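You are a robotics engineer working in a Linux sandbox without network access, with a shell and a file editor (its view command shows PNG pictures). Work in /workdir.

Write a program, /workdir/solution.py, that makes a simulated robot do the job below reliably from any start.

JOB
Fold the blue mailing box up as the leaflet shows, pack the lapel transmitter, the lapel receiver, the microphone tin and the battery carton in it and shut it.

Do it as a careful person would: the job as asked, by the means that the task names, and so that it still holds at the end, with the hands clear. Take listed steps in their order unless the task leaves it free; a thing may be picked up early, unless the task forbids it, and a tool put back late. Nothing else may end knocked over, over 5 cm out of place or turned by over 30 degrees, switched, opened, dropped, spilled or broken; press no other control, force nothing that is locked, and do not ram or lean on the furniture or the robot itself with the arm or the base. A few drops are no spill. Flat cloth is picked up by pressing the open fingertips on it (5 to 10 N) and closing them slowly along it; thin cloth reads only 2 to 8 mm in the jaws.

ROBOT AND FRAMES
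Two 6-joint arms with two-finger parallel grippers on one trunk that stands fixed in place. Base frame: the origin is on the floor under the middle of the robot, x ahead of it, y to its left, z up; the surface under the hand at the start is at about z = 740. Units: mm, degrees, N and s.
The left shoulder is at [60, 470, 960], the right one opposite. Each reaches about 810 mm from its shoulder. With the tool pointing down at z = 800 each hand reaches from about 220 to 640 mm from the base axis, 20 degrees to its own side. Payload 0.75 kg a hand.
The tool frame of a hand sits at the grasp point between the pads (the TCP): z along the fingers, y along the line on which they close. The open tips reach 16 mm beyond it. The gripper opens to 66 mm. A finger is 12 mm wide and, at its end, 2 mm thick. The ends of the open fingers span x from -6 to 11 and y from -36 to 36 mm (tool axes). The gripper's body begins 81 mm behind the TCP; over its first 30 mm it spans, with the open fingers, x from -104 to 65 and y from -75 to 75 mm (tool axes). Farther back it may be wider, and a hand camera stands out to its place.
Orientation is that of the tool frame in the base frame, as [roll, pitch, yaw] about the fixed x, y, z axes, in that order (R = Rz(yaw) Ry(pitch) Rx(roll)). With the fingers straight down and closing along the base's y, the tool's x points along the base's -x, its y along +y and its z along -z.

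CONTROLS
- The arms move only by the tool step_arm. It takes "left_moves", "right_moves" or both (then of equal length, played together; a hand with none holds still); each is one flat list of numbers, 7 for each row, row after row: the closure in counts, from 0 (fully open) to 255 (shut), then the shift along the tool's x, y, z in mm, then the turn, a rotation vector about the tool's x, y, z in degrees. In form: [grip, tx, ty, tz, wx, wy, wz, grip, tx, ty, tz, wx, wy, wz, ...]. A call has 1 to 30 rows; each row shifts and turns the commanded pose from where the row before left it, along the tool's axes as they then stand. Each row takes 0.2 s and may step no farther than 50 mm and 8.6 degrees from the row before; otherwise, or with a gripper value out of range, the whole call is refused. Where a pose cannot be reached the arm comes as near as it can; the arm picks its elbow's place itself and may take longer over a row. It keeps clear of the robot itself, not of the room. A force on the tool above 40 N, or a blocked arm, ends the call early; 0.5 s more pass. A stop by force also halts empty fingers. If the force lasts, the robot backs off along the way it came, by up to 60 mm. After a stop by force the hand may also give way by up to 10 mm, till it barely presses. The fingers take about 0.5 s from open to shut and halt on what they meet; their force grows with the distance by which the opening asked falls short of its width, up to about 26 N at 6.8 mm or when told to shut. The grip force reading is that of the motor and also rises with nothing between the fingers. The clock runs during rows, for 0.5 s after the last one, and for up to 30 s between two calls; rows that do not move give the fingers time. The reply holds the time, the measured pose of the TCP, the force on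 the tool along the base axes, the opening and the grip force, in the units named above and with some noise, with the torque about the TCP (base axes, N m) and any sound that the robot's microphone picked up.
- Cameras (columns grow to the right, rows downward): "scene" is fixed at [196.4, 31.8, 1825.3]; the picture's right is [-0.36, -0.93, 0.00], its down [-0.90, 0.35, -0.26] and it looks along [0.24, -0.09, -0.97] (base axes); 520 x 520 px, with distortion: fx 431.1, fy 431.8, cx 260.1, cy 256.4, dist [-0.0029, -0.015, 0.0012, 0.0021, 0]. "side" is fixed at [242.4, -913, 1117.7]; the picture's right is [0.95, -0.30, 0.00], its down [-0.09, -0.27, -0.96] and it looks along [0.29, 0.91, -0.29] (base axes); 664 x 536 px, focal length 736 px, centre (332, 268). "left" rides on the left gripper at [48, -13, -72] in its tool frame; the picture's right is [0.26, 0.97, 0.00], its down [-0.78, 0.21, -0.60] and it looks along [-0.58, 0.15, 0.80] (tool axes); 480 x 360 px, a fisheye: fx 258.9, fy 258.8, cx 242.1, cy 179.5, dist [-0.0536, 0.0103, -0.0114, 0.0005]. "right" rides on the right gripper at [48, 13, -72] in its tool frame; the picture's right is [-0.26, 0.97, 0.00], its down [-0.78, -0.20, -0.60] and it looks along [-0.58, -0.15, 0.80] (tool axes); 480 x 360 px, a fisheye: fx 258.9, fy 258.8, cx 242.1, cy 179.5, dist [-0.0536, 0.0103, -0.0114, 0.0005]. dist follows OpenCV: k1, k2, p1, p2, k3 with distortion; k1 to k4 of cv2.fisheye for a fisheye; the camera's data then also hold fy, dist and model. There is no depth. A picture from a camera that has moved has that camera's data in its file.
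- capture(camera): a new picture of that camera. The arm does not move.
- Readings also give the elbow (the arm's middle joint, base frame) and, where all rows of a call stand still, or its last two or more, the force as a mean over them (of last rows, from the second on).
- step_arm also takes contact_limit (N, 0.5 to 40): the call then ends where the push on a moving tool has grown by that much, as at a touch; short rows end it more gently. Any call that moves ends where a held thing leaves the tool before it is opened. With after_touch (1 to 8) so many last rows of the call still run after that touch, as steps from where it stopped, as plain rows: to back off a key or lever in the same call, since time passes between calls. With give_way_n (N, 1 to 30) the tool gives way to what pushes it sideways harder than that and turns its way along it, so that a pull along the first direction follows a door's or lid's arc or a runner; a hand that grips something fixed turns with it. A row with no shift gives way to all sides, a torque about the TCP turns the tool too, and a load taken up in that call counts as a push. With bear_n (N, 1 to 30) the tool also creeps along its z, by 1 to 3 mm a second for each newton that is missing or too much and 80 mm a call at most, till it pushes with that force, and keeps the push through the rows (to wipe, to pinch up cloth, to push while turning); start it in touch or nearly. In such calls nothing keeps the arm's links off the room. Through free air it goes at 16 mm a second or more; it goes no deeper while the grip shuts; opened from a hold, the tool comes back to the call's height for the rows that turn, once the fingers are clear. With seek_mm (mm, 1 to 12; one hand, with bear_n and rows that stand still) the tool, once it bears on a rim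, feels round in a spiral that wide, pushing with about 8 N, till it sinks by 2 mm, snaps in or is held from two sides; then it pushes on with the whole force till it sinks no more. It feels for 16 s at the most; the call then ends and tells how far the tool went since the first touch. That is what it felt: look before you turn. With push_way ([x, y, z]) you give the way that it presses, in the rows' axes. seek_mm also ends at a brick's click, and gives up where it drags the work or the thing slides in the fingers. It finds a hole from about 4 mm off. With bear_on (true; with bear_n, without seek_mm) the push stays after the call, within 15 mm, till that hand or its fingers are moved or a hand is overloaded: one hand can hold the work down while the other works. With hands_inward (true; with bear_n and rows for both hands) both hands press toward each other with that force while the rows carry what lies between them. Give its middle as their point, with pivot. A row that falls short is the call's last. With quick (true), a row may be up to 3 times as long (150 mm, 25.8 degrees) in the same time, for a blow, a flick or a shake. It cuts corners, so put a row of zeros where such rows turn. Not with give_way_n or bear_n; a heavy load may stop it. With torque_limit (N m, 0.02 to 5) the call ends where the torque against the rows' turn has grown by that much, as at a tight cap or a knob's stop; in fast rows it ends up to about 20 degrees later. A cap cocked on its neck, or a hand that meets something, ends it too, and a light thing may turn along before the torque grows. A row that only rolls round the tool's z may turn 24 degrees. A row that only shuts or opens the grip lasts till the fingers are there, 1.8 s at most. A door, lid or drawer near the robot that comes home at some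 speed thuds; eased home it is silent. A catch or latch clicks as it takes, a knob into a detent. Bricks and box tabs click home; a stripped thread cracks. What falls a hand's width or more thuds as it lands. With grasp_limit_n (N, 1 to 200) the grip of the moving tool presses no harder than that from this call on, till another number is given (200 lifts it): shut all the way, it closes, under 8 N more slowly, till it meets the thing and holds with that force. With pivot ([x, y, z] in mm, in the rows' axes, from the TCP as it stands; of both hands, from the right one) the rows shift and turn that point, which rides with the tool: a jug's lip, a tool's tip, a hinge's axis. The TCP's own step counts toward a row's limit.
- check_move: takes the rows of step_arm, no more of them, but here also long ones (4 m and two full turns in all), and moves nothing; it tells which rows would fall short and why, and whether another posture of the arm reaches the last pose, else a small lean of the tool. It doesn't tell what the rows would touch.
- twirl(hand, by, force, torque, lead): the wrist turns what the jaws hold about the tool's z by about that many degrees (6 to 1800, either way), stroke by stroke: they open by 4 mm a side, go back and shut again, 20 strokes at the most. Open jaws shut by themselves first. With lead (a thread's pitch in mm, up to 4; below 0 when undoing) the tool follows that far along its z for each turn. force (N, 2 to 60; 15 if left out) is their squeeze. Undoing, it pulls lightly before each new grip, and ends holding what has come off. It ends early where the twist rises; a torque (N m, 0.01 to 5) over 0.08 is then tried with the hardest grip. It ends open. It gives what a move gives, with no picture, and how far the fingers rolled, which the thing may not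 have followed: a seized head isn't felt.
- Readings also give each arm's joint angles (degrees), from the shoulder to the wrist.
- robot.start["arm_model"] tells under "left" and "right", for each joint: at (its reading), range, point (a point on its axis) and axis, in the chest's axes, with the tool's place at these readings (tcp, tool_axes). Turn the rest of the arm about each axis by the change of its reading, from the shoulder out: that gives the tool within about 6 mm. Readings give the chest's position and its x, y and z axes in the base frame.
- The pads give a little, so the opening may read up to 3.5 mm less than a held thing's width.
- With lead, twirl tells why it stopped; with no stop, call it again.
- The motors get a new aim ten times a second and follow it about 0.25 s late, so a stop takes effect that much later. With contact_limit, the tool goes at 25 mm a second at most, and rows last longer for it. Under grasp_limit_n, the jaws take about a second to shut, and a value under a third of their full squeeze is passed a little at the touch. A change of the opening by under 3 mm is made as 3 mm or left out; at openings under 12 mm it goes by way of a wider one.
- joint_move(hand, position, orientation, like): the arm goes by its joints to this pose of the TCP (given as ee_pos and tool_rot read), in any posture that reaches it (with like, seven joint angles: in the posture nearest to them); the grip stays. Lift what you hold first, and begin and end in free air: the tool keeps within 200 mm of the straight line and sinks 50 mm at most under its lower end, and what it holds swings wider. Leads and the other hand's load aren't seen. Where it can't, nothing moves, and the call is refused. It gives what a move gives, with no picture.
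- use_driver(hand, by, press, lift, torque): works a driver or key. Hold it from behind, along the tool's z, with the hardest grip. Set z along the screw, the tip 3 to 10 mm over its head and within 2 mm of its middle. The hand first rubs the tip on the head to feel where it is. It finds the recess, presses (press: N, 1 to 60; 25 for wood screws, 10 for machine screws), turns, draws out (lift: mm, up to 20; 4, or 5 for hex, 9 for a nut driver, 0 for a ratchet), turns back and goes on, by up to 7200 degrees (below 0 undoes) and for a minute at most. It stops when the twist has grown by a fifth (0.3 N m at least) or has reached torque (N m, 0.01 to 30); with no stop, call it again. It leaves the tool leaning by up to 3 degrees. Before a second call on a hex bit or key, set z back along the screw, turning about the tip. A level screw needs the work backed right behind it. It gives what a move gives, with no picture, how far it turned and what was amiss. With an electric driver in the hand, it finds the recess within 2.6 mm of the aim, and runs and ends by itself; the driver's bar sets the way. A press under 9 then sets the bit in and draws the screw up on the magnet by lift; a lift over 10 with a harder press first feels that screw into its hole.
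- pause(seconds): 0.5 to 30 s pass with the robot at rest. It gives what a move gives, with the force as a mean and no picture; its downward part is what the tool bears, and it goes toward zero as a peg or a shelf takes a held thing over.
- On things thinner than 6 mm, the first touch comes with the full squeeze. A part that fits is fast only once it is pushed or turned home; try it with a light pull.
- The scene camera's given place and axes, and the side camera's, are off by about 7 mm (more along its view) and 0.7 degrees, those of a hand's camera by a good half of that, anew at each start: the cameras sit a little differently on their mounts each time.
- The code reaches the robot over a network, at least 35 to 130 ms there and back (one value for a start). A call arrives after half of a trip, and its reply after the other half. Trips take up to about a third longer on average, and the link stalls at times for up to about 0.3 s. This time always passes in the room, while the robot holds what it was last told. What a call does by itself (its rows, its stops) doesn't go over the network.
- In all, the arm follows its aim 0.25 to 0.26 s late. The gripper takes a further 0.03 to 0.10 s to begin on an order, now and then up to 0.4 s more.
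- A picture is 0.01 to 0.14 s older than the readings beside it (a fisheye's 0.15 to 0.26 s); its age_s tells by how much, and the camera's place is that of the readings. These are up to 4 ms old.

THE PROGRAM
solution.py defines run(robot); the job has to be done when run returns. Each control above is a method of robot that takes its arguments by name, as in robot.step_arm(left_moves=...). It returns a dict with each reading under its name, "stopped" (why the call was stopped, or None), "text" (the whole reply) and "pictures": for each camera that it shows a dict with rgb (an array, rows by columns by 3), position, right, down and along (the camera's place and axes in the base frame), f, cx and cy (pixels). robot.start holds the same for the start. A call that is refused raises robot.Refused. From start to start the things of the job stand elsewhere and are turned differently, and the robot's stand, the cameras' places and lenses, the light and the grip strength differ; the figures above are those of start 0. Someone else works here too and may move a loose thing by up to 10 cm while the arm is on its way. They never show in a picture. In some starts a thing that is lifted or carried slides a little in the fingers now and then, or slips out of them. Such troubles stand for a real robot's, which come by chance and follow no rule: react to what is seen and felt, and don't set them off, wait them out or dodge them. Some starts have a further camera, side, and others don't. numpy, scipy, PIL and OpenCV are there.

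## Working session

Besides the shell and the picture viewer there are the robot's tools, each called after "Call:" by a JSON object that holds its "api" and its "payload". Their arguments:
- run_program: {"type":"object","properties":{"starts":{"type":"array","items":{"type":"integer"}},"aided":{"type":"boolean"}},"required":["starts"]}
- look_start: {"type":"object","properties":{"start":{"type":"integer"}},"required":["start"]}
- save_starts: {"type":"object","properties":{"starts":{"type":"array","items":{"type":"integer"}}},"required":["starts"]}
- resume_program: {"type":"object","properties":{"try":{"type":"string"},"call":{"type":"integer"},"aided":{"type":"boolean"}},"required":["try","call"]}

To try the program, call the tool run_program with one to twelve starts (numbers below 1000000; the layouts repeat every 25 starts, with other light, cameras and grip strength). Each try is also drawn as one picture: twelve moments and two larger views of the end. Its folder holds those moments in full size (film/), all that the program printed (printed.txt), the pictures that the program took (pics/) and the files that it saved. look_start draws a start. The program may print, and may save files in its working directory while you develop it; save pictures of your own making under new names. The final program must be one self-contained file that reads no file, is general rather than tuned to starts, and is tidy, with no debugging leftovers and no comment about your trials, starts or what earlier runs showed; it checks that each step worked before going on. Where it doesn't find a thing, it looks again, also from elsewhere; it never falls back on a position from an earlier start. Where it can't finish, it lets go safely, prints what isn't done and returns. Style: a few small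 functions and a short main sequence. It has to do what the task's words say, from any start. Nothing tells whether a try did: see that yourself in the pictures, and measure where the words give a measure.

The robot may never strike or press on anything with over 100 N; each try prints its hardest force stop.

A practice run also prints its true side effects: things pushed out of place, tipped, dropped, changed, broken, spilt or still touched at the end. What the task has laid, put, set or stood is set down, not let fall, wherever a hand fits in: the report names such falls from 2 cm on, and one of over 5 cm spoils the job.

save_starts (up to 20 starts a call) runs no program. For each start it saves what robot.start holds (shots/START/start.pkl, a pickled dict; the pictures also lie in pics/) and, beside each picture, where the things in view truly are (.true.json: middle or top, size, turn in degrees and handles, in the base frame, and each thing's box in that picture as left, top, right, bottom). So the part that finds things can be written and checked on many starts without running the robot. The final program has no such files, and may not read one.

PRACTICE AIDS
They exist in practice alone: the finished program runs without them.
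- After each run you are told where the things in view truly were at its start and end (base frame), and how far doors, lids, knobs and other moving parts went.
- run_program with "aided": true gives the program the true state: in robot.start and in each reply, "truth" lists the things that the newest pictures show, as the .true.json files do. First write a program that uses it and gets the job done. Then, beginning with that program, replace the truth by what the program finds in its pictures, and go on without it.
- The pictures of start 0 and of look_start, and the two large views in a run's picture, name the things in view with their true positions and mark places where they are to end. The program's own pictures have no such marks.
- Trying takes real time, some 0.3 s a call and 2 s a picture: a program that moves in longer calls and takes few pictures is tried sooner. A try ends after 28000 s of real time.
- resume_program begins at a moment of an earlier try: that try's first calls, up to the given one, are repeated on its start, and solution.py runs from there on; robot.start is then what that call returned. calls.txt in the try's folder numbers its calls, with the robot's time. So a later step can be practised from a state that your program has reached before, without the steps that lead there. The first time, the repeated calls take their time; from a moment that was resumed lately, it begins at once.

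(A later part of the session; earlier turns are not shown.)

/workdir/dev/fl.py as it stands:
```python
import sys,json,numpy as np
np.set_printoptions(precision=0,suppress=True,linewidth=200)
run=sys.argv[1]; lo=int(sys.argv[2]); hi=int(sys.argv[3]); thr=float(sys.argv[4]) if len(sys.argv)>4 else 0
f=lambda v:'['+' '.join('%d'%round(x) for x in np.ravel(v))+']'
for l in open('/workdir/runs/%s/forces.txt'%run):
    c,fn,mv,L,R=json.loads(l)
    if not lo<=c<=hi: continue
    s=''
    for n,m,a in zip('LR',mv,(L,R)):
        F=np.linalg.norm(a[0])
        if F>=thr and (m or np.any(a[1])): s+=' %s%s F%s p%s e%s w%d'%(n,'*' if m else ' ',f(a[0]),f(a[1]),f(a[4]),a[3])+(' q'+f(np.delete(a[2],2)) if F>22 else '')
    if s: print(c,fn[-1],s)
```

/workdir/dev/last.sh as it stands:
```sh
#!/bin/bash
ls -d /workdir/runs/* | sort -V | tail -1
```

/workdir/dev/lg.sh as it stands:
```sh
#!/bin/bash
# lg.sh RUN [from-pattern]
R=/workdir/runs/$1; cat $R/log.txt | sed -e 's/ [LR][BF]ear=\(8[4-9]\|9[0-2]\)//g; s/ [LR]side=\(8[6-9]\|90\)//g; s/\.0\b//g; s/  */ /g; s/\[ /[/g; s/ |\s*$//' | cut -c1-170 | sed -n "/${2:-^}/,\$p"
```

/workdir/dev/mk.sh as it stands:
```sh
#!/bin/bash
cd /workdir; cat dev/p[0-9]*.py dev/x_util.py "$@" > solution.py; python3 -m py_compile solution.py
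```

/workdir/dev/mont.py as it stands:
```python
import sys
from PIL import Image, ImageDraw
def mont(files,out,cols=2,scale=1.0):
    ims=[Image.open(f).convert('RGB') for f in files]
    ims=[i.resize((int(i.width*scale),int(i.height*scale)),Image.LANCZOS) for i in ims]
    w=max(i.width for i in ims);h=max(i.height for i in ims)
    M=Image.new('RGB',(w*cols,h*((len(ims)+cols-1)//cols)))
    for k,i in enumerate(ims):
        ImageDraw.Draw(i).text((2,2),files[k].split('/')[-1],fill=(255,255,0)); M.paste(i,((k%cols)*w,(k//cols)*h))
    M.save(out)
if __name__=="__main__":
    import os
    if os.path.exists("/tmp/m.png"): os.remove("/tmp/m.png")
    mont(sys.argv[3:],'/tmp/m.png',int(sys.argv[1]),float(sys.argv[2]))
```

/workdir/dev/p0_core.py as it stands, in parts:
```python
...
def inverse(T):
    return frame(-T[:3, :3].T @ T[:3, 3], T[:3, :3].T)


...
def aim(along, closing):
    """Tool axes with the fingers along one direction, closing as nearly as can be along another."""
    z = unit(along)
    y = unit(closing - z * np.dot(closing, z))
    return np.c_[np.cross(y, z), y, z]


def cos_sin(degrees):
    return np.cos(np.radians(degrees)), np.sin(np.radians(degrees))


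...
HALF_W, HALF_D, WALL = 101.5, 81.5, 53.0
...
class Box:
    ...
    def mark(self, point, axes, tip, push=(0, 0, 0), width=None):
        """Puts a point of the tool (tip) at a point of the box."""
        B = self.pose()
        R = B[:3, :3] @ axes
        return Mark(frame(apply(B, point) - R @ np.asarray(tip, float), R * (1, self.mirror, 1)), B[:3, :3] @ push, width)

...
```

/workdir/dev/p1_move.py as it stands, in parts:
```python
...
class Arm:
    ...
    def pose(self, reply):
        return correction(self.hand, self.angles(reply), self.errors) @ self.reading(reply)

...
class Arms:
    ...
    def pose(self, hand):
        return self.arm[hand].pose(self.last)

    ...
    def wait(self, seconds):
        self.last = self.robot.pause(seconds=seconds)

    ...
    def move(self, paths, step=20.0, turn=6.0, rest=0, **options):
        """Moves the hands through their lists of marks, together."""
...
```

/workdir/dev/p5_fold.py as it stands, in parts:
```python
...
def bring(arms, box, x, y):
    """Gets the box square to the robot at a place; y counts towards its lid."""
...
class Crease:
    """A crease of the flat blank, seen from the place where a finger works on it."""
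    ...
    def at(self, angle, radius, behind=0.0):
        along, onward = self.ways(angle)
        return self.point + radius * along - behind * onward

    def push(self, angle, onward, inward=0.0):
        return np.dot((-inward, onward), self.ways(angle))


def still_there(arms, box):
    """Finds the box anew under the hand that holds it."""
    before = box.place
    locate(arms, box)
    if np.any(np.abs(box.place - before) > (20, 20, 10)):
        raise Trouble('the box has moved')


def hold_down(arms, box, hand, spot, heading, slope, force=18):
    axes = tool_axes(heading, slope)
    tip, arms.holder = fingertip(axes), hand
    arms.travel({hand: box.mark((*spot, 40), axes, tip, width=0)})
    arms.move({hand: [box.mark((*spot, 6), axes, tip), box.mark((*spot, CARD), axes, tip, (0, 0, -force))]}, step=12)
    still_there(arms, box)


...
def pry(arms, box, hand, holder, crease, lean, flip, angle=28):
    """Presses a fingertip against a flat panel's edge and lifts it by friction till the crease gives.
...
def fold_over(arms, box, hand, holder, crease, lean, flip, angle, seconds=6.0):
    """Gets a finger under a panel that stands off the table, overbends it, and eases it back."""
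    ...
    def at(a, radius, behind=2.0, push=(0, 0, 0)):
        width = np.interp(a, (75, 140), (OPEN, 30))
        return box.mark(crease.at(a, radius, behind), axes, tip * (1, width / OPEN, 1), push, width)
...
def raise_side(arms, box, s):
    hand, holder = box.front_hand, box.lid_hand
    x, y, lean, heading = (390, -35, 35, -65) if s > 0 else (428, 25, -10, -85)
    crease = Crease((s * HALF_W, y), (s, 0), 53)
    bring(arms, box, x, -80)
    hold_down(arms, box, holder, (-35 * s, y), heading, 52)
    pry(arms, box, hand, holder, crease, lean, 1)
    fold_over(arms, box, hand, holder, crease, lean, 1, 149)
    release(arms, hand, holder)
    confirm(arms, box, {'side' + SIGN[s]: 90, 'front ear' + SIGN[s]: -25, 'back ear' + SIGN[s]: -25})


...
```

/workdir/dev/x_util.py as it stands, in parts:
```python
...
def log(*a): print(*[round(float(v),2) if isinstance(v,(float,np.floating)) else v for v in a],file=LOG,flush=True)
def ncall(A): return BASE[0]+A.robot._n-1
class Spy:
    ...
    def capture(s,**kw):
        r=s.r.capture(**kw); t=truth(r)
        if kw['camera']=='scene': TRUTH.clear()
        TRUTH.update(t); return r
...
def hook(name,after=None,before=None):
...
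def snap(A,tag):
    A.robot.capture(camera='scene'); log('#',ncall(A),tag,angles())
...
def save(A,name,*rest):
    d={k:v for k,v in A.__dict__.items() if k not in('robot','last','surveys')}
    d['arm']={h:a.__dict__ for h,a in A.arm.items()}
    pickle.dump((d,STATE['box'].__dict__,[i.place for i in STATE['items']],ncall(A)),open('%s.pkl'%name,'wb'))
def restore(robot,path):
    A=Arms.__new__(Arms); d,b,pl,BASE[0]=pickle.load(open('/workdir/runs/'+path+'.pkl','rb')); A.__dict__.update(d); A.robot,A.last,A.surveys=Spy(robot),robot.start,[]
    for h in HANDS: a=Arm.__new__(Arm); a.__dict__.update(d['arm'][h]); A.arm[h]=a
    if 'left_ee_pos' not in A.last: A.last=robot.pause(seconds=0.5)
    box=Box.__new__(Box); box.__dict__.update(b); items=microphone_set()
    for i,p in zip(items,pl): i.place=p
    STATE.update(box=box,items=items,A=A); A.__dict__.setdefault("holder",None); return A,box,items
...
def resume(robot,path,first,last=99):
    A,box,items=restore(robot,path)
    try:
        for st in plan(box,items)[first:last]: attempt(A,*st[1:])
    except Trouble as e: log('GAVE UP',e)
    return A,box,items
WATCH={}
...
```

Call:
{"api": "resume_program", "payload": {"try": "064_start13", "call": 245, "aided": true}}

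```text
start 13: the program ran to its end; ended at 642 s after 48 calls; force stops 0; side effects: lapel box is still touched; lapel box front is still touched; lapel box inner is still touched; picture: runs/067_start13/film.png
truly, at the start (base frame, mm): blue mailing box middle [452.0, 107.0, 741.0], turned 154.0 degrees; lapel transmitter middle [563.0, -224.0, 750.0], turned 60.0 degrees; blue mailing box inside top [451.0, 105.0, 743.0], turned 154.0 degrees; lapel receiver middle [399.0, -309.0, 750.0], turned 68.0 degrees; microphone tin middle [367.0, 455.0, 749.0], turned -19.0 degrees; battery carton middle [581.0, 460.0, 748.0], turned 91.0 degrees; blue mailing box lid middle [360.0, -84.0, 741.0], turned to 0.0 degrees (shut 90.0, open 0.0); blue mailing box back wall middle [405.0, 9.0, 741.0], turned to -0.0 degrees (shut 90.0, open 0.0); blue mailing box right lid wing middle [253.0, -36.0, 741.0], turned to 0.0 degrees (shut 90.0, open 0.0); blue mailing box right back ear middle [290.0, 65.0, 741.0], turned to 0.0 degrees (shut 90.0, open 0.0); blue mailing box lid flap middle [317.0, -172.0, 741.0], turned to 0.0 degrees (shut 90.0, open 0.0); blue mailing box left lid wing middle [464.0, -137.0, 741.0], turned to 0.0 degrees (shut 90.0, open 0.0); blue mailing box left back ear middle [520.0, -46.0, 741.0], turned to 0.0 degrees (shut 90.0, open 0.0); blue mailing box right front ear middle [383.0, 259.0, 741.0], turned to -0.0 degrees (shut 90.0, open 0.0); blue mailing box right side middle [336.0, 162.0, 741.0], turned to 0.0 degrees (shut 90.0, open 0.0); blue mailing box front wall middle [499.0, 204.0, 741.0], turned to -0.0 degrees (shut 90.0, open 0.0)
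truly, at the end (base frame, mm): blue mailing box middle [412.0, 75.0, 741.0], turned -179.0 degrees; lapel transmitter middle [522.0, -439.0, 750.0], turned 94.0 degrees; blue mailing box inside top [412.0, 73.0, 743.0], turned -179.0 degrees; lapel receiver middle [382.0, -438.0, 750.0], turned 95.0 degrees; microphone tin middle [367.0, 455.0, 749.0], turned -19.0 degrees; battery carton middle [518.0, 476.0, 748.0], turned 90.0 degrees; blue mailing box front wall middle [411.0, 157.0, 768.0], turned to 90.1 degrees (shut 90.0, open 0.0); blue mailing box inner wall middle [411.0, 144.0, 775.0], turned to 123.8 degrees (shut 90.0, open 0.0); blue mailing box wall top middle [411.0, 154.0, 797.0], turned to 36.4 degrees (shut 90.0, open 0.0); blue mailing box back wall middle [414.0, -33.0, 742.0], turned to 0.2 degrees (shut 90.0, open 0.0); blue mailing box left front ear middle [484.0, 155.0, 770.0], turned to 89.6 degrees (shut 90.0, open 0.0); blue mailing box right front ear middle [337.0, 152.0, 770.0], turned to 89.6 degrees (shut 90.0, open 0.0); blue mailing box right back ear middle [340.0, -6.0, 769.0], turned to 87.6 degrees (shut 90.0, open 0.0); blue mailing box left back ear middle [487.0, -5.0, 769.0], turned to 84.1 degrees (shut 90.0, open 0.0); blue mailing box right side middle [309.0, 73.0, 768.0], turned to 87.0 degrees (shut 90.0, open 0.0); blue mailing box left side middle [515.0, 77.0, 768.0], turned to 87.0 degrees (shut 90.0, open 0.0)
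truly, parts that move: blue mailing box lid turns from 90 (shut) to 0 (open) degrees: 0 at the start, -0.1 to 0.1 on the way, -0.1 at the end; blue mailing box back wall turns from 90 (shut) to 0 (open) degrees: -0 at the start, -0.1 to 0.2 on the way, 0.2 at the end; blue mailing box right lid wing turns from 90 (shut) to 0 (open) degrees: 0 at the start, 0 to 0.3 on the way, 0.3 at the end; blue mailing box right back ear turns from 90 (shut) to 0 (open) degrees: 0 at the start, 0 to 87.6 on the way, 87.6 at the end; blue mailing box lid flap turns from 90 (shut) to 0 (open) degrees: 0 at the start, 0 to 0.3 on the way, 0.3 at the end; blue mailing box left lid wing turns from 90 (shut) to 0 (open) degrees: 0 at the start, 0 to 0.2 on the way, 0.2 at the end; blue mailing box left back ear turns from 90 (shut) to 0 (open) degrees: 0 at the start, 0 to 84.1 on the way, 84.1 at the end; blue mailing box right front ear turns from 90 (shut) to 0 (open) degrees: -0 at the start, -0 to 89.6 on the way, 89.6 at the end
```

```bash
cd /workdir; dev/lg.sh 067_start13 | cut -c1-110; ls runs/067_start13/pics/*.png | tail -18 | tr '\n' ' '; F=$(ls runs/067_start13/pics/*_right.png | tail -5 | head -4); python3 dev/mont.py 2 1.0 $F
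```

```text
 drag [423.9 31.2 -1.3] -> [410. 80. 0.]
# 269 raise_front w [0] [412, 75] -179 Fw=34 LFear=83 Lside=84 Rside=84
# 273 raise_front w [49] [412, 75] -179 Fw=83 inw=4 Lside=83 Rside=83 wtop=5
# 277 raise_front w [25.6] [412, 74] -179 Fw=89 inw=106 wtop=52
# 281 pinch w [36.7] [412, 74] -179 Fw=88 inw=98 wtop=50
# 285 pinch w [36.7] [412, 74] -179 Fw=88 inw=100 wtop=46
# 289 pinch w [23.3] [412, 75] -179 Fw=90 inw=122 wtop=38
# 293 pinch w [22.7] [412, 75] -179 Fw=90 inw=124 wtop=36
runs/067_start13/pics/316_right.png runs/067_start13/pics/317_side.png runs/067_start13/pics/318_scene.png runs/067_start13/pics/320_right.png runs/067_start13/pics/321_side.png runs/067_start13/pics/322_scene.png runs/067_start13/pics/324_right.png runs/067_start13/pics/325_side.png runs/067_start13/pics/326_scene.png runs/067_start13/pics/328_right.png runs/067_start13/pics/329_side.png runs/067_start13/pics/330_scene.png runs/067_start13/pics/332_right.png runs/067_start13/pics/333_side.png runs/067_start13/pics/334_scene.png runs/067_start13/pics/336_right.png runs/067_start13/pics/337_side.png runs/067_start13/pics/338_scene.png 
```

View /tmp/m.png

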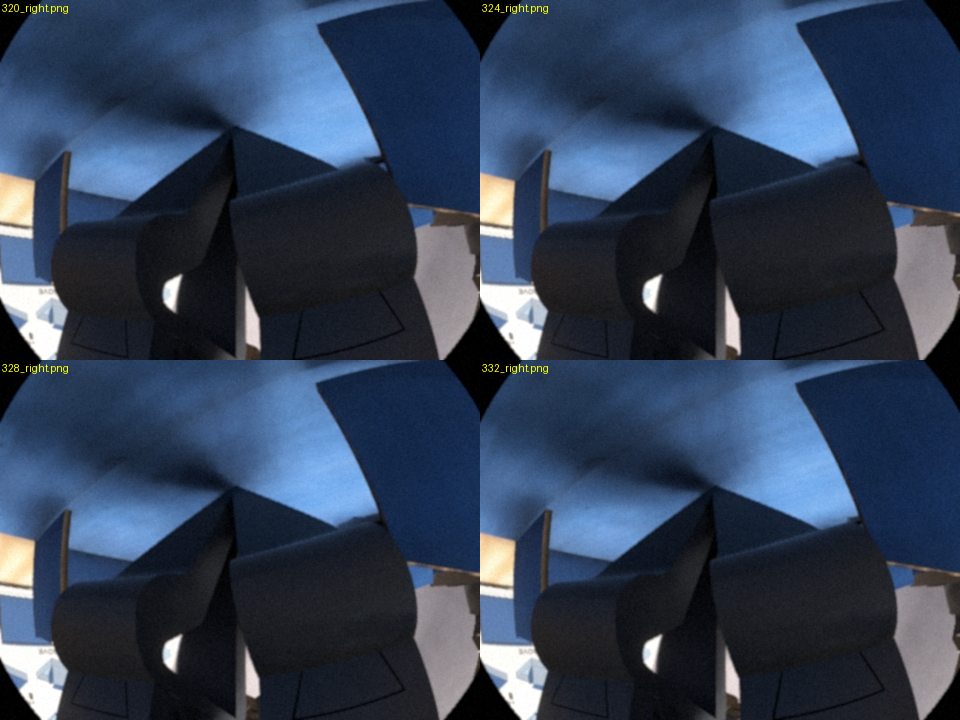

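```bash
cd /workdir; for r in $(ls runs | sort -V | sed -n '1,200p'); do f=runs/$r/log.txt; [ -f $f ] || continue; n=$(grep -c "wtop" $f); [ $n -gt 3 ] && echo -n "$r:$n "; done; echo; grep -l "click" runs/*/log.txt | tr '\n' ' '; R=$(grep -l click runs/*/log.txt | tail -1); grep "wtop\|click" $R | cut -c1-230 | head -24
```

```text
029_start10:10 034_start10:10 035_start10:9 036_start10:12 037_start10:13 038_start10:8 042_start10:10 043_start10:13 044_start10:8 045_start10:15 046_start10:15 047_start10:15 048_start10:15 049_start10:13 050_start10:16 051_start10:9 052_start10:8 053_start10:23 055_start10:22 059_start10:22 060_start10:13 061_start10:13 065_start13:17 066_start13:19 067_start13:6 
runs/044_start10/log.txt runs/053_start10/log.txt runs/057_start10/log.txt !! call 174 {'heard': 'click, click'}
# seated tip [  1.4 -76.4  57.4] err [ 1.4 -0.9  1.4] w 49.8 | [423.0, -76.0] -2.0 Fw=90 inw=90 LBear=87 LFear=90 Lside=90 RBear=85 RFear=90 Rside=90 wtop=89
```

```bash
cd /workdir; for r in 029 034 035 036 037 038 042 043 044; do echo == $r; grep "wtop\|click" runs/${r}_start10/log.txt | sed -e 's/\[[^]]*\]//g; s/ [LR]Bear=[-0-9]*//g; s/tip//; s/err//; s/  */ /g' | cut -c1-100 | head -9; done | head -70; sed -n '/^def raise_front/,/^def seat_tabs/p' dev/old2/p4_fold.py | head -60
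```

```text
== 029
# pried w 65.9 | -3.0 Fw=13 inw=10 LFear=93 Lside=79 RFear=91 Rside=77 wtop=11
# folded w 63.4 | -3.0 Fw=76 inw=6 LFear=93 Lside=79 RFear=91 Rside=77 wtop=7
# upright w 48.5 | -3.0 Fw=85 inw=4 LFear=93 Lside=79 RFear=91 Rside=77 wtop=4
# rolled w 48.6 | -3.0 Fw=96 inw=13 LFear=125 Lside=77 RFear=121 Rside=76 wtop=23
# rolled w 49.0 | -3.0 Fw=95 inw=28 LFear=117 Lside=78 RFear=117 Rside=78 wtop=46
# rolled w 41.0 | -2.0 Fw=94 inw=40 LFear=116 Lside=78 RFear=117 Rside=78 wtop=40
# rolled w 32.0 | -2.0 Fw=92 inw=38 LFear=114 Lside=79 RFear=115 Rside=78 wtop=45
# rolled w 12.2 | -2.0 Fw=93 inw=34 LFear=110 Lside=80 RFear=111 Rside=80 wtop=48
# pinched w 0.0 | -2.0 Fw=93 inw=30 LFear=113 Lside=82 RFear=114 Rside=81 wtop=53
== 034
# pried w 65.9 | -2.0 Fw=29 inw=12 LFear=90 Lside=86 RFear=88 Rside=83 wtop=13
# folded w 63.4 | -2.0 Fw=76 inw=6 LFear=90 Lside=86 RFear=88 Rside=83 wtop=7
# upright w 48.3 | -2.0 Fw=84 inw=4 LFear=90 Lside=86 RFear=88 Rside=83 wtop=5
# rolled w 51.0 | -2.0 Fw=91 inw=13 LFear=98 Lside=86 RFear=94 Rside=83 wtop=32
# rolled w 49.0 | -2.0 Fw=91 inw=13 LFear=96 Lside=87 RFear=98 Rside=87 wtop=77
# rolled w 35.8 | -2.0 Fw=90 inw=35 LFear=92 Lside=91 RFear=92 Rside=91 wtop=98
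# rolled w 22.1 | -2.0 Fw=90 inw=59 LFear=92 Lside=91 RFear=92 Rside=91 wtop=98
# rolled w 21.6 | -2.0 Fw=90 inw=61 LFear=90 Lside=91 RFear=90 Rside=91 wtop=97
# pinched w 21.3 | -2.0 Fw=90 inw=62 LFear=90 Lside=91 RFear=90 Rside=91 wtop=97
== 035
# pried w 65.9 | -2.0 Fw=29 inw=12 LFear=90 Lside=86 RFear=88 Rside=83 wtop=13
# folded w 63.4 | -2.0 Fw=75 inw=6 LFear=90 Lside=86 RFear=88 Rside=83 wtop=7
# rolled 90 w 59.2 | -2.0 Fw=91 inw=34 LFear=102 Lside=86 RFear=98 Rside=85 wtop=60
# rolled 135 w 42.9 | -2.0 Fw=88 inw=58 LFear=90 Lside=88 RFear=90 Rside=88 wtop=82
# rolled 150 w 33.0 | -2.0 Fw=88 inw=63 LFear=90 Lside=89 RFear=90 Rside=89 wtop=88
# rolled 160 w 24.2 | -2.0 Fw=89 inw=70 LFear=90 Lside=89 RFear=90 Rside=89 wtop=92
# rolled 170 w 22.2 | -2.0 Fw=89 inw=74 LFear=90 Lside=89 RFear=90 Rside=89 wtop=89
# rolled 180 w 17.9 | -2.0 Fw=89 inw=90 LFear=90 Lside=89 RFear=90 Rside=89 wtop=78
# pinched w 17.0 | -2.0 Fw=89 inw=93 LFear=90 Lside=89 RFear=90 Rside=89 wtop=77
== 036
# rolled 45 w 51.4 | -2.0 Fw=91 inw=14 LFear=96 Lside=86 RFear=93 Rside=83 wtop=33
# rolled 90 w 55.4 | -2.0 Fw=85 inw=16 LFear=90 Lside=88 RFear=90 Rside=88 wtop=86
# rolled 120 w 48.6 | -2.0 Fw=86 inw=33 LFear=89 Lside=90 RFear=89 Rside=90 wtop=88
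# rolled 135 w 41.9 | -2.0 Fw=88 inw=39 LFear=90 Lside=90 RFear=90 Rside=90 wtop=93
# rolled 150 w 25.4 | -1.0 Fw=88 inw=51 LFear=90 Lside=90 RFear=90 Rside=90 wtop=97
# rolled 160 w 24.6 | -1.0 tilt 1 Fw=89 inw=50 LFear=90 Lside=90 RFear=90 Rside=90 wtop=97
# rolled 170 w 17.9 | -2.0 tilt 1 Fw=89 inw=62 LFear=90 Lside=90 RFear=90 Rside=90 wtop=97
# rolled 180 w 17.0 | -2.0 tilt 2 Bw=2 Fw=89 inw=64 LFear=90 Lside=90 RFear=90 Rside=90 wtop=96
# pinched w 17.0 | -2.0 Fw=89 inw=64 LFear=90 Lside=90 RFear=90 Rside=90 wtop=96
== 037
# rolled 45 w 56.3 | -2.0 Fw=91 inw=14 LFear=97 Lside=86 RFear=94 Rside=83 wtop=33
# rolled 60 w 54.1 | -2.0 Fw=91 inw=13 LFear=111 Lside=86 RFear=101 Rside=83 wtop=42
# rolled 90 w 56.3 | -2.0 Fw=102 inw=11 LFear=147 Lside=73 RFear=153 Rside=74 wtop=45
# rolled 120 w 45.9 | -2.0 Fw=104 inw=11 LFear=149 Lside=70 RFear=150 Rside=70 wtop=52
# rolled 135 w 38.2 | -2.0 Fw=112 inw=9 LFear=154 Lside=59 RFear=155 Rside=60 wtop=50
# rolled 150 w 27.7 | -2.0 Fw=122 inw=6 LFear=159 Lside=46 RFear=159 Rside=46 wtop=46
# rolled 160 w 21.4 | -2.0 Fw=123 inw=7 LFear=157 Lside=43 RFear=158 Rside=43 wtop=48
# rolled 170 w 16.0 | -2.0 Fw=125 inw=6 LFear=154 Lside=40 RFear=155 Rside=40 wtop=49
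# rolled 180 w 10.4 | -2.0 Fw=125 inw=5 LFear=152 Lside=38 RFear=153 Rside=38 wtop=51
== 038
# neutral w 16.2 | -2.0 Fw=89 inw=96 LFear=90 Lside=89 RFear=90 Rside=89 wtop=75
# lean4 w 9.0 | -2.0 Fw=90 inw=110 LFear=90 Lside=89 RFear=90 Rside=89 wtop=70
# lean8 w 10.4 | -2.0 Fw=90 inw=110 LFear=90 Lside=89 RFear=90 Rside=89 wtop=70
# pull w 10.6 | -2.0 Fw=90 inw=109 LFear=90 Lside=89 RFear=90 Rside=89 wtop=70
# upright w 8.6 | -2.0 Fw=90 inw=103 LFear=90 Lside=89 RFear=90 Rside=89 wtop=78
# pressed w 8.6 | -2.0 Fw=90 inw=102 LFear=90 Lside=89 RFear=90 Rside=89 wtop=78
# open w 29.6 | -2.0 Fw=90 inw=101 LFear=90 Lside=89 RFear=90 Rside=89 wtop=78
# up w 29.6 | -2.0 Fw=90 inw=101 LFear=90 Lside=89 RFear=90 Rside=89 wtop=78
== 042
# pried w 65.9 | -2.0 Fw=27 inw=10 LFear=83 Lside=84 RFear=85 Rside=89 wtop=11
# folded w 63.4 | -2.0 Fw=76 inw=6 LFear=87 Lside=83 RFear=88 Rside=88 wtop=7
# pinched w 22.4 | -2.0 Fw=89 inw=68 LFear=90 Lside=90 RFear=90 Rside=90 wtop=93
# lean w 21.4 | -2.0 Fw=89 inw=72 LFear=90 Lside=90 RFear=90 Rside=90 wtop=90
# lean w 16.3 | -2.0 Fw=89 inw=91 LFear=90 Lside=90 RFear=90 Rside=90 wtop=78
# lean w 12.2 | -2.0 Fw=90 inw=106 LFear=90 Lside=90 RFear=90 Rside=90 wtop=70
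# let go w 29.8 | -2.0 Fw=90 inw=107 LFear=90 Lside=90 RFear=90 Rside=90 wtop=70
# pressed w 0.0 | -2.0 Fw=90 inw=107 LFear=90 Lside=90 RFear=90 Rside=90 wtop=69
# pressed w 0.0 | -2.0 Fw=51 inw=66 LFear=88 Lside=90 RFear=88 Rside=90 wtop=55
== 043
```

```bash
cd /workdir; cat > dev/x_roll.py <<'EOF'
def front_at(box, point, slope, width, push=(0, 0, 0)):
    c, s = cos_sin(slope)
    return box.mark(point, aim((0, c, -s), np.array([0, s, c])), (3.5, width / 2, 15), push, width)
def rolled0(box,b):
    (c, s), (ch, sh) = cos_sin(b), cos_sin(min(b - 13, 95))
    normal, r = np.array([0, -c, s]), np.interp(b, (0, 90), (38, 47))
    point = np.array([0, -HALF_D + 6.8 * sh + r * s, 54.5 + 6.8 * ch + r * c]) + 1.3 * normal
    slope = np.interp(b, (0, 90, 165), (60, 68, 90))
    width = np.interp(b, (45, 90), (50, 59)) if b < 90 else (point[1] + HALF_D + 1.3) / cos_sin(slope)[1]
    return front_at(box,point, slope, width, -5 * normal + (0, np.interp(b, (90, 180), (0, 5)), 0))
def state(A,box,tag,hand=None):
    hand=hand or box.front_hand
    A.robot.capture(camera='scene'); t=TRUTH
    B=box.pose(); e=inverse(B)[:3,:3]@(A.pose(hand)-A.arm[hand].meant)[:3,3]; F=inverse(B)[:3,:3]@np.array(A.last[hand+'_contact_force'])
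    g=lambda k:round(t[k]['now']) if k in t else -999
    log(ncall(A),tag,'F/R/I',g('front wall'),g('wall top'),g('inner wall'),'ears',g('left front ear'),g('right front ear'),'sides',g('left side'),g('right side'),'w',A.width(hand),'e',e.round(),'F',F.round(),t['box']['centre'][:2],t['box'].get('tilt',''))
def to_upright(A,box):
    hand, holder = box.front_hand, box.lid_hand
    crease = Crease((0, -HALF_D), (0, -1), 111.1)
    pry(A, box, hand, holder, crease, 0, -1, angle=36)
    fold_over(A, box, hand, holder, crease, 0, -1, 80, seconds=0)
    box.folds['front'] = 40
    still_there(A, box)
    save(A,'ready'); log('ready',ncall(A))
EOF
cat > dev/e2.py <<'EOF'
VERBOSE[0]=0
def run(robot):
    A,box,items=restore(robot,'064_start13/c245')
    bring(A,box,410,-80)
    hold_down(A,box,box.lid_hand,(0,45),-75,52)
    to_upright(A,box)
    hand=box.front_hand; crease = Crease((0, -HALF_D), (0, -1), 111.1); at=lambda *a:front_at(box,*a)
    A.move({hand: [at(crease.at(70, 190), 60, 20), at(crease.at(25, 150), 55, 0), at(crease.at(25, 105), 55, 0)]})
    A.move({hand: [at(crease.at(a, 97, 3), 55 + a / 18, np.interp(a, (45, 80), (0, 50)), crease.push(a, 2.5)) for a in np.linspace(35, 88, 7)]}, step=8)
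    for b in (*range(0, 160, 15), 160):
        A.move({hand:rolled0(box,b)},step=5); state(A,box,b)
EOF
dev/mk.sh dev/x_roll.py dev/e2.py
```

```text
(no output)
```

Call:
{"api": "resume_program", "payload": {"try": "064_start13", "call": 245, "aided": true}}

```text
start 13: the program ran to its end; ended at 646 s after 47 calls; force stops 0; side effects: lapel box is still touched; lapel box front is still touched; lapel box inner is still touched; picture: runs/068_start13/film.png
truly, at the start (base frame, mm): blue mailing box middle [452.0, 107.0, 741.0], turned 154.0 degrees; lapel transmitter middle [563.0, -224.0, 750.0], turned 60.0 degrees; blue mailing box inside top [451.0, 105.0, 743.0], turned 154.0 degrees; lapel receiver middle [399.0, -309.0, 750.0], turned 68.0 degrees; microphone tin middle [367.0, 455.0, 749.0], turned -19.0 degrees; battery carton middle [581.0, 460.0, 748.0], turned 91.0 degrees; blue mailing box lid middle [360.0, -84.0, 741.0], turned to 0.0 degrees (shut 90.0, open 0.0); blue mailing box back wall middle [405.0, 9.0, 741.0], turned to -0.0 degrees (shut 90.0, open 0.0); blue mailing box right lid wing middle [253.0, -36.0, 741.0], turned to 0.0 degrees (shut 90.0, open 0.0); blue mailing box right back ear middle [290.0, 65.0, 741.0], turned to 0.0 degrees (shut 90.0, open 0.0); blue mailing box lid flap middle [317.0, -172.0, 741.0], turned to 0.0 degrees (shut 90.0, open 0.0); blue mailing box left lid wing middle [464.0, -137.0, 741.0], turned to 0.0 degrees (shut 90.0, open 0.0); blue mailing box left back ear middle [520.0, -46.0, 741.0], turned to 0.0 degrees (shut 90.0, open 0.0); blue mailing box right front ear middle [383.0, 259.0, 741.0], turned to -0.0 degrees (shut 90.0, open 0.0); blue mailing box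 right side middle [336.0, 162.0, 741.0], turned to 0.0 degrees (shut 90.0, open 0.0); blue mailing box front wall middle [499.0, 204.0, 741.0], turned to -0.0 degrees (shut 90.0, open 0.0)
truly, at the end (base frame, mm): blue mailing box middle [413.0, 75.0, 741.0], turned -179.0 degrees; lapel transmitter middle [522.0, -439.0, 750.0], turned 94.0 degrees; blue mailing box inside top [413.0, 73.0, 743.0], turned -179.0 degrees; lapel receiver middle [382.0, -438.0, 750.0], turned 95.0 degrees; microphone tin middle [367.0, 455.0, 749.0], turned -19.0 degrees; battery carton middle [518.0, 476.0, 748.0], turned 90.0 degrees; blue mailing box inner wall middle [412.0, 143.0, 774.0], turned to 109.0 degrees (shut 90.0, open 0.0); blue mailing box front wall middle [412.0, 157.0, 768.0], turned to 89.3 degrees (shut 90.0, open 0.0); blue mailing box wall top middle [412.0, 155.0, 797.0], turned to 51.8 degrees (shut 90.0, open 0.0); blue mailing box back wall middle [414.0, -33.0, 742.0], turned to 0.2 degrees (shut 90.0, open 0.0); blue mailing box left front ear middle [485.0, 154.0, 770.0], turned to 89.5 degrees (shut 90.0, open 0.0); blue mailing box right back ear middle [340.0, -5.0, 769.0], turned to 87.6 degrees (shut 90.0, open 0.0); blue mailing box right front ear middle [338.0, 153.0, 770.0], turned to 89.5 degrees (shut 90.0, open 0.0); blue mailing box left back ear middle [488.0, -5.0, 769.0], turned to 84.1 degrees (shut 90.0, open 0.0); blue mailing box right side middle [310.0, 74.0, 768.0], turned to 87.0 degrees (shut 90.0, open 0.0); blue mailing box left side middle [516.0, 76.0, 768.0], turned to 87.0 degrees (shut 90.0, open 0.0)
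truly, parts that move: blue mailing box lid turns from 90 (shut) to 0 (open) degrees: 0 at the start, -0.1 to 0.1 on the way, -0.1 at the end; blue mailing box back wall turns from 90 (shut) to 0 (open) degrees: -0 at the start, -0.1 to 0.2 on the way, 0.2 at the end; blue mailing box right lid wing turns from 90 (shut) to 0 (open) degrees: 0 at the start, 0 to 0.3 on the way, 0.3 at the end; blue mailing box right back ear turns from 90 (shut) to 0 (open) degrees: 0 at the start, 0 to 87.7 on the way, 87.6 at the end; blue mailing box lid flap turns from 90 (shut) to 0 (open) degrees: 0 at the start, 0 to 0.3 on the way, 0.3 at the end; blue mailing box left lid wing turns from 90 (shut) to 0 (open) degrees: 0 at the start, 0 to 0.2 on the way, 0.2 at the end; blue mailing box left back ear turns from 90 (shut) to 0 (open) degrees: 0 at the start, 0 to 84.2 on the way, 84.1 at the end; blue mailing box right front ear turns from 90 (shut) to 0 (open) degrees: -0 at the start, -0 to 105.6 on the way, 89.5 at the end
```

```bash
cd /workdir; cat $(dev/last.sh)/log.txt | cut -c1-150
```

```text
  drag [423.9  31.2  -1.3] -> [410.  80.   0.]
ready 265
269 0 F/R/I 87 5 4 ears 89 89 sides 83 83 w 49.0 e [-1.  2.  1.] F [-6. -6.  2.] [413.0, 75.0] 0
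271 15 F/R/I 90 8 7 ears 91 91 sides 83 83 w 49.0 e [-1.  2. -0.] F [-7. -7.  2.] [413.0, 75.0] 0
273 30 F/R/I 92 14 12 ears 103 104 sides 83 83 w 48.8 e [-2.  1. -2.] F [-5. -8.  3.] [413.0, 75.0] 0
275 45 F/R/I 92 28 13 ears 104 105 sides 83 83 w 49.1 e [-1. -1. -2.] F [-7. -8.  4.] [413.0, 75.0] 0
277 60 F/R/I 92 43 13 ears 105 106 sides 83 83 w 52.1 e [-1. -1. -2.] F [-7. -8.  6.] [413.0, 75.0] 0
279 75 F/R/I 92 60 13 ears 103 104 sides 83 83 w 55.2 e [-1. -2. -3.] F [-6. -7.  7.] [413.0, 75.0] 0
281 90 F/R/I 92 52 39 ears 102 103 sides 83 83 w 58.1 e [-1. -3. -1.] F [-9. -8. 10.] [413.0, 75.0] 0
283 105 F/R/I 91 38 65 ears 99 100 sides 83 83 w 58.2 e [ 2. -2.  4.] F [-8. -8. 13.] [413.0, 75.0] 0
285 120 F/R/I 90 49 77 ears 92 92 sides 85 85 w 51.5 e [ 1. -1. -2.] F [-4. -4.  5.] [413.0, 75.0] 0
287 135 F/R/I 88 50 89 ears 89 89 sides 85 85 w 42.9 e [ 1. -1. -0.] F [-5. -5.  6.] [413.0, 75.0] 0
289 150 F/R/I 89 50 102 ears 90 90 sides 86 86 w 32.2 e [1. 1. 1.] F [-4. -5.  5.] [413.0, 75.0] 0
!! call 290 {'stopped in row 1 (left hand)': 'the held thing left the tool; the commanded pose is now the measured one'} stopped in row 1 (left hand):
292 160 F/R/I 89 52 109 ears 90 90 sides 87 87 w 24.0 e [1. 1. 1.] F [-3. -3.  5.] [413.0, 75.0] 0
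```

```bash
cd /workdir; grep -A1 -h "raise_side\|turn_ears" runs/064_start1[03]/log.txt | grep "^>" | tr '\n' ';'; echo; grep -h "^< ok" runs/064_start1[03]/log.txt | grep side | sed 's/  */ /g' | cut -c1-140
cat > dev/e2.py <<'EOF'
VERBOSE[0]=0
def run(robot):
    A,box,items=restore(robot,'064_start13/c116')
    WATCH['insist']=WATCH['fold_over']=('scene',)
    for s in (1,-1):
        raise_side(A,box,s); snap(A,'done')
    A.wait(30); snap(A,'later')
EOF
sed -i 's/crease, lean, 1, 149)/crease, lean, 1, 157)/' dev/p5_fold.py; dev/mk.sh dev/e2.py
```

```text
> 117 raise_side 1;> 143 raise_side -1;> 153 raise_side -1;> 193 turn_ears -1;> 212 turn_ears 1;> 116 raise_side 1;> 152 raise_side -1;> 162 raise_side -1;> 197 turn_ears -1;> 216 turn_ears 1;
< ok 51s [427.0, -75.0] -3.0 LFear=-13 Lside=87 RFear=-19
< ok 36s [428.0, -77.0] -3.0 LBear=-13 LFear=82 Lside=85 RBear=-19 RFear=85 Rside=86
< ok 55s [423.0, -29.0] 1.0 LBear=86 LFear=82 Lside=85 RBear=85 RFear=85 Rside=87
< ok 46s [429.0, 84.0] 179.0 LFear=-13 RFear=-12 Rside=87
< ok 36s [429.0, 85.0] 179.0 LBear=-13 LFear=83 Lside=84 RBear=-12 RFear=85 Rside=84
< ok 47s [421.0, 32.0] 179.0 LBear=84 LFear=83 Lside=85 RBear=88 RFear=85 Rside=84
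```

Call:
{"api": "resume_program", "payload": {"try": "064_start13", "call": 116, "aided": true}}

```text
start 13: the program ran to its end; ended at 422 s after 82 calls; force stops 0; side effects: none; picture: runs/069_start13/film.png
truly, at the start (base frame, mm): blue mailing box middle [452.0, 107.0, 741.0], turned 154.0 degrees; lapel transmitter middle [563.0, -224.0, 750.0], turned 60.0 degrees; blue mailing box inside top [451.0, 105.0, 743.0], turned 154.0 degrees; lapel receiver middle [399.0, -309.0, 750.0], turned 68.0 degrees; microphone tin middle [367.0, 455.0, 749.0], turned -19.0 degrees; battery carton middle [581.0, 460.0, 748.0], turned 91.0 degrees; blue mailing box lid middle [360.0, -84.0, 741.0], turned to 0.0 degrees (shut 90.0, open 0.0); blue mailing box back wall middle [405.0, 9.0, 741.0], turned to -0.0 degrees (shut 90.0, open 0.0); blue mailing box right lid wing middle [253.0, -36.0, 741.0], turned to 0.0 degrees (shut 90.0, open 0.0); blue mailing box right back ear middle [290.0, 65.0, 741.0], turned to 0.0 degrees (shut 90.0, open 0.0); blue mailing box lid flap middle [317.0, -172.0, 741.0], turned to 0.0 degrees (shut 90.0, open 0.0); blue mailing box left lid wing middle [464.0, -137.0, 741.0], turned to 0.0 degrees (shut 90.0, open 0.0); blue mailing box left back ear middle [520.0, -46.0, 741.0], turned to 0.0 degrees (shut 90.0, open 0.0); blue mailing box right front ear middle [383.0, 259.0, 741.0], turned to -0.0 degrees (shut 90.0, open 0.0); blue mailing box right side middle [336.0, 162.0, 741.0], turned to 0.0 degrees (shut 90.0, open 0.0); blue mailing box front wall middle [499.0, 204.0, 741.0], turned to -0.0 degrees (shut 90.0, open 0.0)
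truly, at the end (base frame, mm): blue mailing box middle [427.0, 81.0, 741.0], turned -179.0 degrees; lapel transmitter middle [522.0, -439.0, 750.0], turned 94.0 degrees; blue mailing box inside top [427.0, 80.0, 743.0], turned -179.0 degrees; lapel receiver middle [382.0, -438.0, 750.0], turned 95.0 degrees; microphone tin middle [367.0, 455.0, 749.0], turned -19.0 degrees; battery carton middle [518.0, 476.0, 748.0], turned 90.0 degrees; blue mailing box right front ear middle [310.0, 183.0, 769.0], turned to -31.3 degrees (shut 90.0, open 0.0); blue mailing box inner wall middle [426.0, 249.0, 742.0], turned to 0.0 degrees (shut 90.0, open 0.0); blue mailing box lid flap middle [431.0, -228.0, 742.0], turned to 0.3 degrees (shut 90.0, open 0.0); blue mailing box wall top middle [426.0, 219.0, 742.0], turned to 0.2 degrees (shut 90.0, open 0.0); blue mailing box front wall middle [426.0, 190.0, 742.0], turned to 0.0 degrees (shut 90.0, open 0.0); blue mailing box right lid wing middle [312.0, -135.0, 742.0], turned to 0.2 degrees (shut 90.0, open 0.0); blue mailing box right side middle [327.0, 80.0, 768.0], turned to 92.0 degrees (shut 90.0, open 0.0); blue mailing box lid middle [430.0, -130.0, 742.0], turned to -0.0 degrees (shut 90.0, open 0.0); blue mailing box left front ear middle [544.0, 184.0, 769.0], turned to -36.0 degrees (shut 90.0, open 0.0)
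truly, parts that move: blue mailing box lid turns from 90 (shut) to 0 (open) degrees: 0 at the start, -0.1 to 0.1 on the way, -0 at the end; blue mailing box back wall turns from 90 (shut) to 0 (open) degrees: -0 at the start, -0.1 to 0.1 on the way, 0 at the end; blue mailing box right lid wing turns from 90 (shut) to 0 (open) degrees: 0 at the start, 0 to 0.2 on the way, 0.2 at the end; blue mailing box right back ear turns from 90 (shut) to 0 (open) degrees: 0 at the start, -57.9 to 0.1 on the way, -31.3 at the end; blue mailing box lid flap turns from 90 (shut) to 0 (open) degrees: 0 at the start, 0 to 0.3 on the way, 0.3 at the end; blue mailing box left lid wing turns from 90 (shut) to 0 (open) degrees: 0 at the start, 0 to 0.3 on the way, 0.3 at the end; blue mailing box left back ear turns from 90 (shut) to 0 (open) degrees: 0 at the start, -69.7 to 0 on the way, -38 at the end; blue mailing box right front ear turns from 90 (shut) to 0 (open) degrees: -0 at the start, -58 to 0.1 on the way, -31.3 at the end
```

```bash
cd /workdir; cat $(dev/last.sh)/log.txt | cut -c1-150;  python3 dev/fl.py $(basename $(dev/last.sh)) 0 400 | grep "insist\|fold_over" | cut -c1-100
```

```text
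  drag [402.5  86.6  -5.6] -> [390.  80.   0.]
# 134 fold_over w [30.1, 0.0] [393.0, 86.0] 179.0 LBear=-12 LFear=-12 Lside=141
# 137 insist w [30.1] [393.0, 86.0] 179.0 LBear=-29 LFear=-29 Lside=148
# 140 insist w [30.5] [393.0, 86.0] 179.0 LBear=-68 LFear=-66 Lside=158
# 143 insist w [30.4] [393.0, 86.0] 179.0 LBear=-70 LFear=-66 Lside=158
# 146 insist w [30.2] [393.0, 86.0] 179.0 LBear=-66 LFear=-65 Lside=156
# 148 fold_over w [66.0, 0.0] [393.0, 86.0] 179.0 LBear=-38 LFear=-36 Lside=94
# 154 done [393.0, 87.0] 179.0 LFear=-36
  drag [395.9  86.1  -1.8] -> [428.  80.   0.]
# 176 fold_over w [30.1, 0.0] [427.0, 81.0] -179.0 LBear=-38 LFear=-36 Lside=93 RBear=-18 RFear=-18 Rside=144
# 179 insist w [29.7] [427.0, 81.0] -179.0 LBear=-38 LFear=-36 Lside=93 RBear=-46 RFear=-46 Rside=152
# 182 insist w [29.5] [427.0, 81.0] -179.0 LBear=-38 LFear=-36 Lside=93 RBear=-56 RFear=-56 Rside=154
# 185 insist w [29.3] [427.0, 81.0] -179.0 LBear=-38 LFear=-36 Lside=93 RBear=-58 RFear=-58 Rside=155
# 188 insist w [29.1] [427.0, 81.0] -179.0 LBear=-38 LFear=-36 Lside=93 RBear=-58 RFear=-58 Rside=154
# 190 fold_over w [65.8, 0.0] [427.0, 81.0] -179.0 LBear=-38 LFear=-36 Lside=93 RBear=-31 RFear=-31 Rside=92
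# 196 done [427.0, 81.0] -179.0 LFear=-36 RFear=-31 Rside=92
# 198 later [427.0, 81.0] -179.0 LFear=-36 RFear=-31 Rside=92
```

```bash
cd /workdir; sed -i 's/crease, lean, 1, 157)/crease, lean, 1, 160)/; s/: -25, /: -35, /; s/: -25})/: -35})/' dev/p5_fold.py; grep -n "35})" dev/p5_fold.py
cat > dev/e2.py <<'EOF'
VERBOSE[0]=0
def run(robot):
    WATCH['turn_ear']=('scene',)
    hook('raise_front',lambda r,A,box:state(A,box,'rolled'))
    hook('pinch_walls',lambda r,A,box:state(A,box,'pinched'))
    hook('seat_tabs',lambda r,A,box:state(A,box,'seated'))
    resume(robot,'064_start13/c116',6,11)
EOF
dev/mk.sh dev/x_roll.py dev/e2.py
```

```text
158:    confirm(arms, box, {'side' + SIGN[s]: 90, 'front ear' + SIGN[s]: -35, 'back ear' + SIGN[s]: -35})
```

Call:
{"api": "resume_program", "payload": {"try": "064_start13", "call": 116, "aided": true}}

```text
start 13: the program ran to its end; ended at 760 s after 233 calls; force stops 1, the hardest at 40 N; side effects: none; picture: runs/070_start13/film.png
truly, at the start (base frame, mm): blue mailing box middle [452.0, 107.0, 741.0], turned 154.0 degrees; lapel transmitter middle [563.0, -224.0, 750.0], turned 60.0 degrees; blue mailing box inside top [451.0, 105.0, 743.0], turned 154.0 degrees; lapel receiver middle [399.0, -309.0, 750.0], turned 68.0 degrees; microphone tin middle [367.0, 455.0, 749.0], turned -19.0 degrees; battery carton middle [581.0, 460.0, 748.0], turned 91.0 degrees; blue mailing box lid middle [360.0, -84.0, 741.0], turned to 0.0 degrees (shut 90.0, open 0.0); blue mailing box back wall middle [405.0, 9.0, 741.0], turned to -0.0 degrees (shut 90.0, open 0.0); blue mailing box right lid wing middle [253.0, -36.0, 741.0], turned to 0.0 degrees (shut 90.0, open 0.0); blue mailing box right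 back ear middle [290.0, 65.0, 741.0], turned to 0.0 degrees (shut 90.0, open 0.0); blue mailing box lid flap middle [317.0, -172.0, 741.0], turned to 0.0 degrees (shut 90.0, open 0.0); blue mailing box left lid wing middle [464.0, -137.0, 741.0], turned to 0.0 degrees (shut 90.0, open 0.0); blue mailing box left back ear middle [520.0, -46.0, 741.0], turned to 0.0 degrees (shut 90.0, open 0.0); blue mailing box right front ear middle [383.0, 259.0, 741.0], turned to -0.0 degrees (shut 90.0, open 0.0); blue mailing box right side middle [336.0, 162.0, 741.0], turned to 0.0 degrees (shut 90.0, open 0.0); blue mailing box front wall middle [499.0, 204.0, 741.0], turned to -0.0 degrees (shut 90.0, open 0.0)
truly, at the end (base frame, mm): blue mailing box middle [411.0, 80.0, 741.0], turned -179.0 degrees; lapel transmitter middle [522.0, -439.0, 750.0], turned 94.0 degrees; blue mailing box inside top [411.0, 78.0, 743.0], turned -179.0 degrees; lapel receiver middle [382.0, -438.0, 750.0], turned 95.0 degrees; microphone tin middle [367.0, 455.0, 749.0], turned -19.0 degrees; battery carton middle [518.0, 476.0, 748.0], turned 90.0 degrees; blue mailing box lid flap middle [419.0, -230.0, 742.0], turned to 0.3 degrees (shut 90.0, open 0.0); blue mailing box right front ear middle [337.0, 156.0, 768.0], turned to 89.6 degrees (shut 90.0, open 0.0); blue mailing box wall top middle [409.0, 158.0, 795.0], turned to 89.0 degrees (shut 90.0, open 0.0); blue mailing box right lid wing middle [299.0, -138.0, 742.0], turned to 0.2 degrees (shut 90.0, open 0.0); blue mailing box front wall middle [409.0, 162.0, 768.0], turned to 89.5 degrees (shut 90.0, open 0.0); blue mailing box inner wall middle [409.0, 154.0, 769.0], turned to 90.3 degrees (shut 90.0, open 0.0); blue mailing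 box lid middle [416.0, -131.0, 741.0], turned to -0.0 degrees (shut 90.0, open 0.0); blue mailing box left front ear middle [481.0, 160.0, 768.0], turned to 89.6 degrees (shut 90.0, open 0.0); blue mailing box right side middle [309.0, 77.0, 768.0], turned to 89.4 degrees (shut 90.0, open 0.0)
truly, parts that move: blue mailing box lid turns from 90 (shut) to 0 (open) degrees: 0 at the start, -0.1 to 0.1 on the way, -0 at the end; blue mailing box back wall turns from 90 (shut) to 0 (open) degrees: -0 at the start, -0.2 to 0.3 on the way, 0 at the end; blue mailing box right lid wing turns from 90 (shut) to 0 (open) degrees: 0 at the start, 0 to 0.3 on the way, 0.2 at the end; blue mailing box right back ear turns from 90 (shut) to 0 (open) degrees: 0 at the start, -67.6 to 154 on the way, 87.8 at the end; blue mailing box lid flap turns from 90 (shut) to 0 (open) degrees: 0 at the start, 0 to 0.3 on the way, 0.3 at the end; blue mailing box left lid wing turns from 90 (shut) to 0 (open) degrees: 0 at the start, 0 to 0.3 on the way, 0.3 at the end; blue mailing box left back ear turns from 90 (shut) to 0 (open) degrees: 0 at the start, -69.5 to 150.3 on the way, 84.9 at the end; blue mailing box right front ear turns from 90 (shut) to 0 (open) degrees: -0 at the start, -67.6 to 151.6 on the way, 89.6 at the end
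```

```bash
cd /workdir; cat $(dev/last.sh)/log.txt | sed 's/\.0\b//g; s/  */ /g' | cut -c1-130 | head -50
```

```text
> 116 raise_side 1
 drag [402.5 86.6 -5.6] -> [390. 80. 0.]
< ok 35s [393, 85] 179 LFear=-36
> 147 raise_side -1
 drag [396. 84.7 -1.6] -> [428. 80. 0.]
< ok 38s [427, 81] -179 LFear=-36 RFear=-37 Rside=94
> 182 turn_ears -1
# 189 turn_ear w [0] [427, 81] -179 LBear=-38 LFear=45 Lside=91 RBear=-37 Rside=94
# 191 turn_ear w [0] [427, 81] -179 LBear=-38 LFear=143 Lside=90 RBear=-37 Rside=94
# 194 turn_ear w [0] [427, 81] -179 LBear=-38 LFear=82 Lside=90 RBear=-37 Rside=94
# 197 turn_ear w [0] [427, 81] -179 LBear=-38 LFear=82 Lside=90 RBear=-37 RFear=42 Rside=91
# 199 turn_ear w [0] [427, 81] -179 LBear=-38 LFear=82 Lside=90 RBear=-37 RFear=151 Rside=90
# 202 turn_ear w [0] [427, 81] -179 LBear=-38 LFear=82 Lside=90 RBear=-37 RFear=86 Rside=90
< ok 32s [427, 81] -179 LBear=-38 LFear=82 Lside=90 RBear=-37 RFear=86 Rside=90
> 207 turn_ears 1
 drag [430.5 80.9 0.4] -> [415. 25. 0.]
 drag [422.3 32.9 -0.7] -> [415. 25. 0.]
# 224 turn_ear w [0] [418, 25] -180 LBear=50 LFear=82 Lside=92 RFear=86 Rside=90
# 226 turn_ear w [0] [418, 25] -180 LBear=150 LFear=82 Lside=91 RFear=86 Rside=90
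# 229 turn_ear w [0] [418, 25] -180 LBear=85 LFear=82 Lside=91 RFear=86 Rside=90
# 232 turn_ear w [0] [418, 25] -180 LFear=82 Lside=91 RBear=47 RFear=86 Rside=92
# 234 turn_ear w [0] [418, 25] -180 LBear=85 LFear=82 Lside=91 RBear=154 RFear=86 Rside=91
# 237 turn_ear w [0] [418, 25] -180 LFear=82 Lside=91 RBear=88 RFear=86 Rside=89
< ok 44s [418, 25] -180 LBear=85 LFear=82 Lside=91 RBear=88 RFear=86 Rside=89
> 242 roll_front
 drag [421. 23.4 -0.3] -> [410. 80. 0.]
266 rolled F/R/I 90 97 62 ears 90 90 sides 91 90 w 23.6 e [-3. 1. 3.] F [-7. -7. 8.] [414, 75] 0
!! call 274 {'stopped in row 2 (left hand)': 'the held thing left the tool; the commanded pose is now the measured one'} stopped i
!! call 275 {'stopped in row 6 (right hand)': 'the force on the tool passed its limit at 40 N (the readings are from after stopped
TROUBLE 275 Trouble('stopped in row 6 (right hand): the force on the tool passed its limit at 40 N (the readings are from after th
> 283 roll_front
317 rolled F/R/I 90 79 100 ears 90 90 sides 90 89 w 25.9 e [ 0. -4. -2.] F [-7. -7. 2.] [412, 80] 0
!! call 327 {'heard': 'click, click'} None
341 pinched F/R/I 90 81 98 ears 90 90 sides 90 89 w 29.6 e [-0. -2. -1.] F [-1. -1. -4.] [410, 80] 0
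345 seated F/R/I 90 89 90 ears 90 90 sides 90 89 w 49.6 e [ 0. -2. -2.] F [ 0. 1. -6.] [410, 80] 0
< ok 68s [411, 80] -179 Fw=90 inw=90 LFear=90 RFear=90 Rside=89 wtop=89
```

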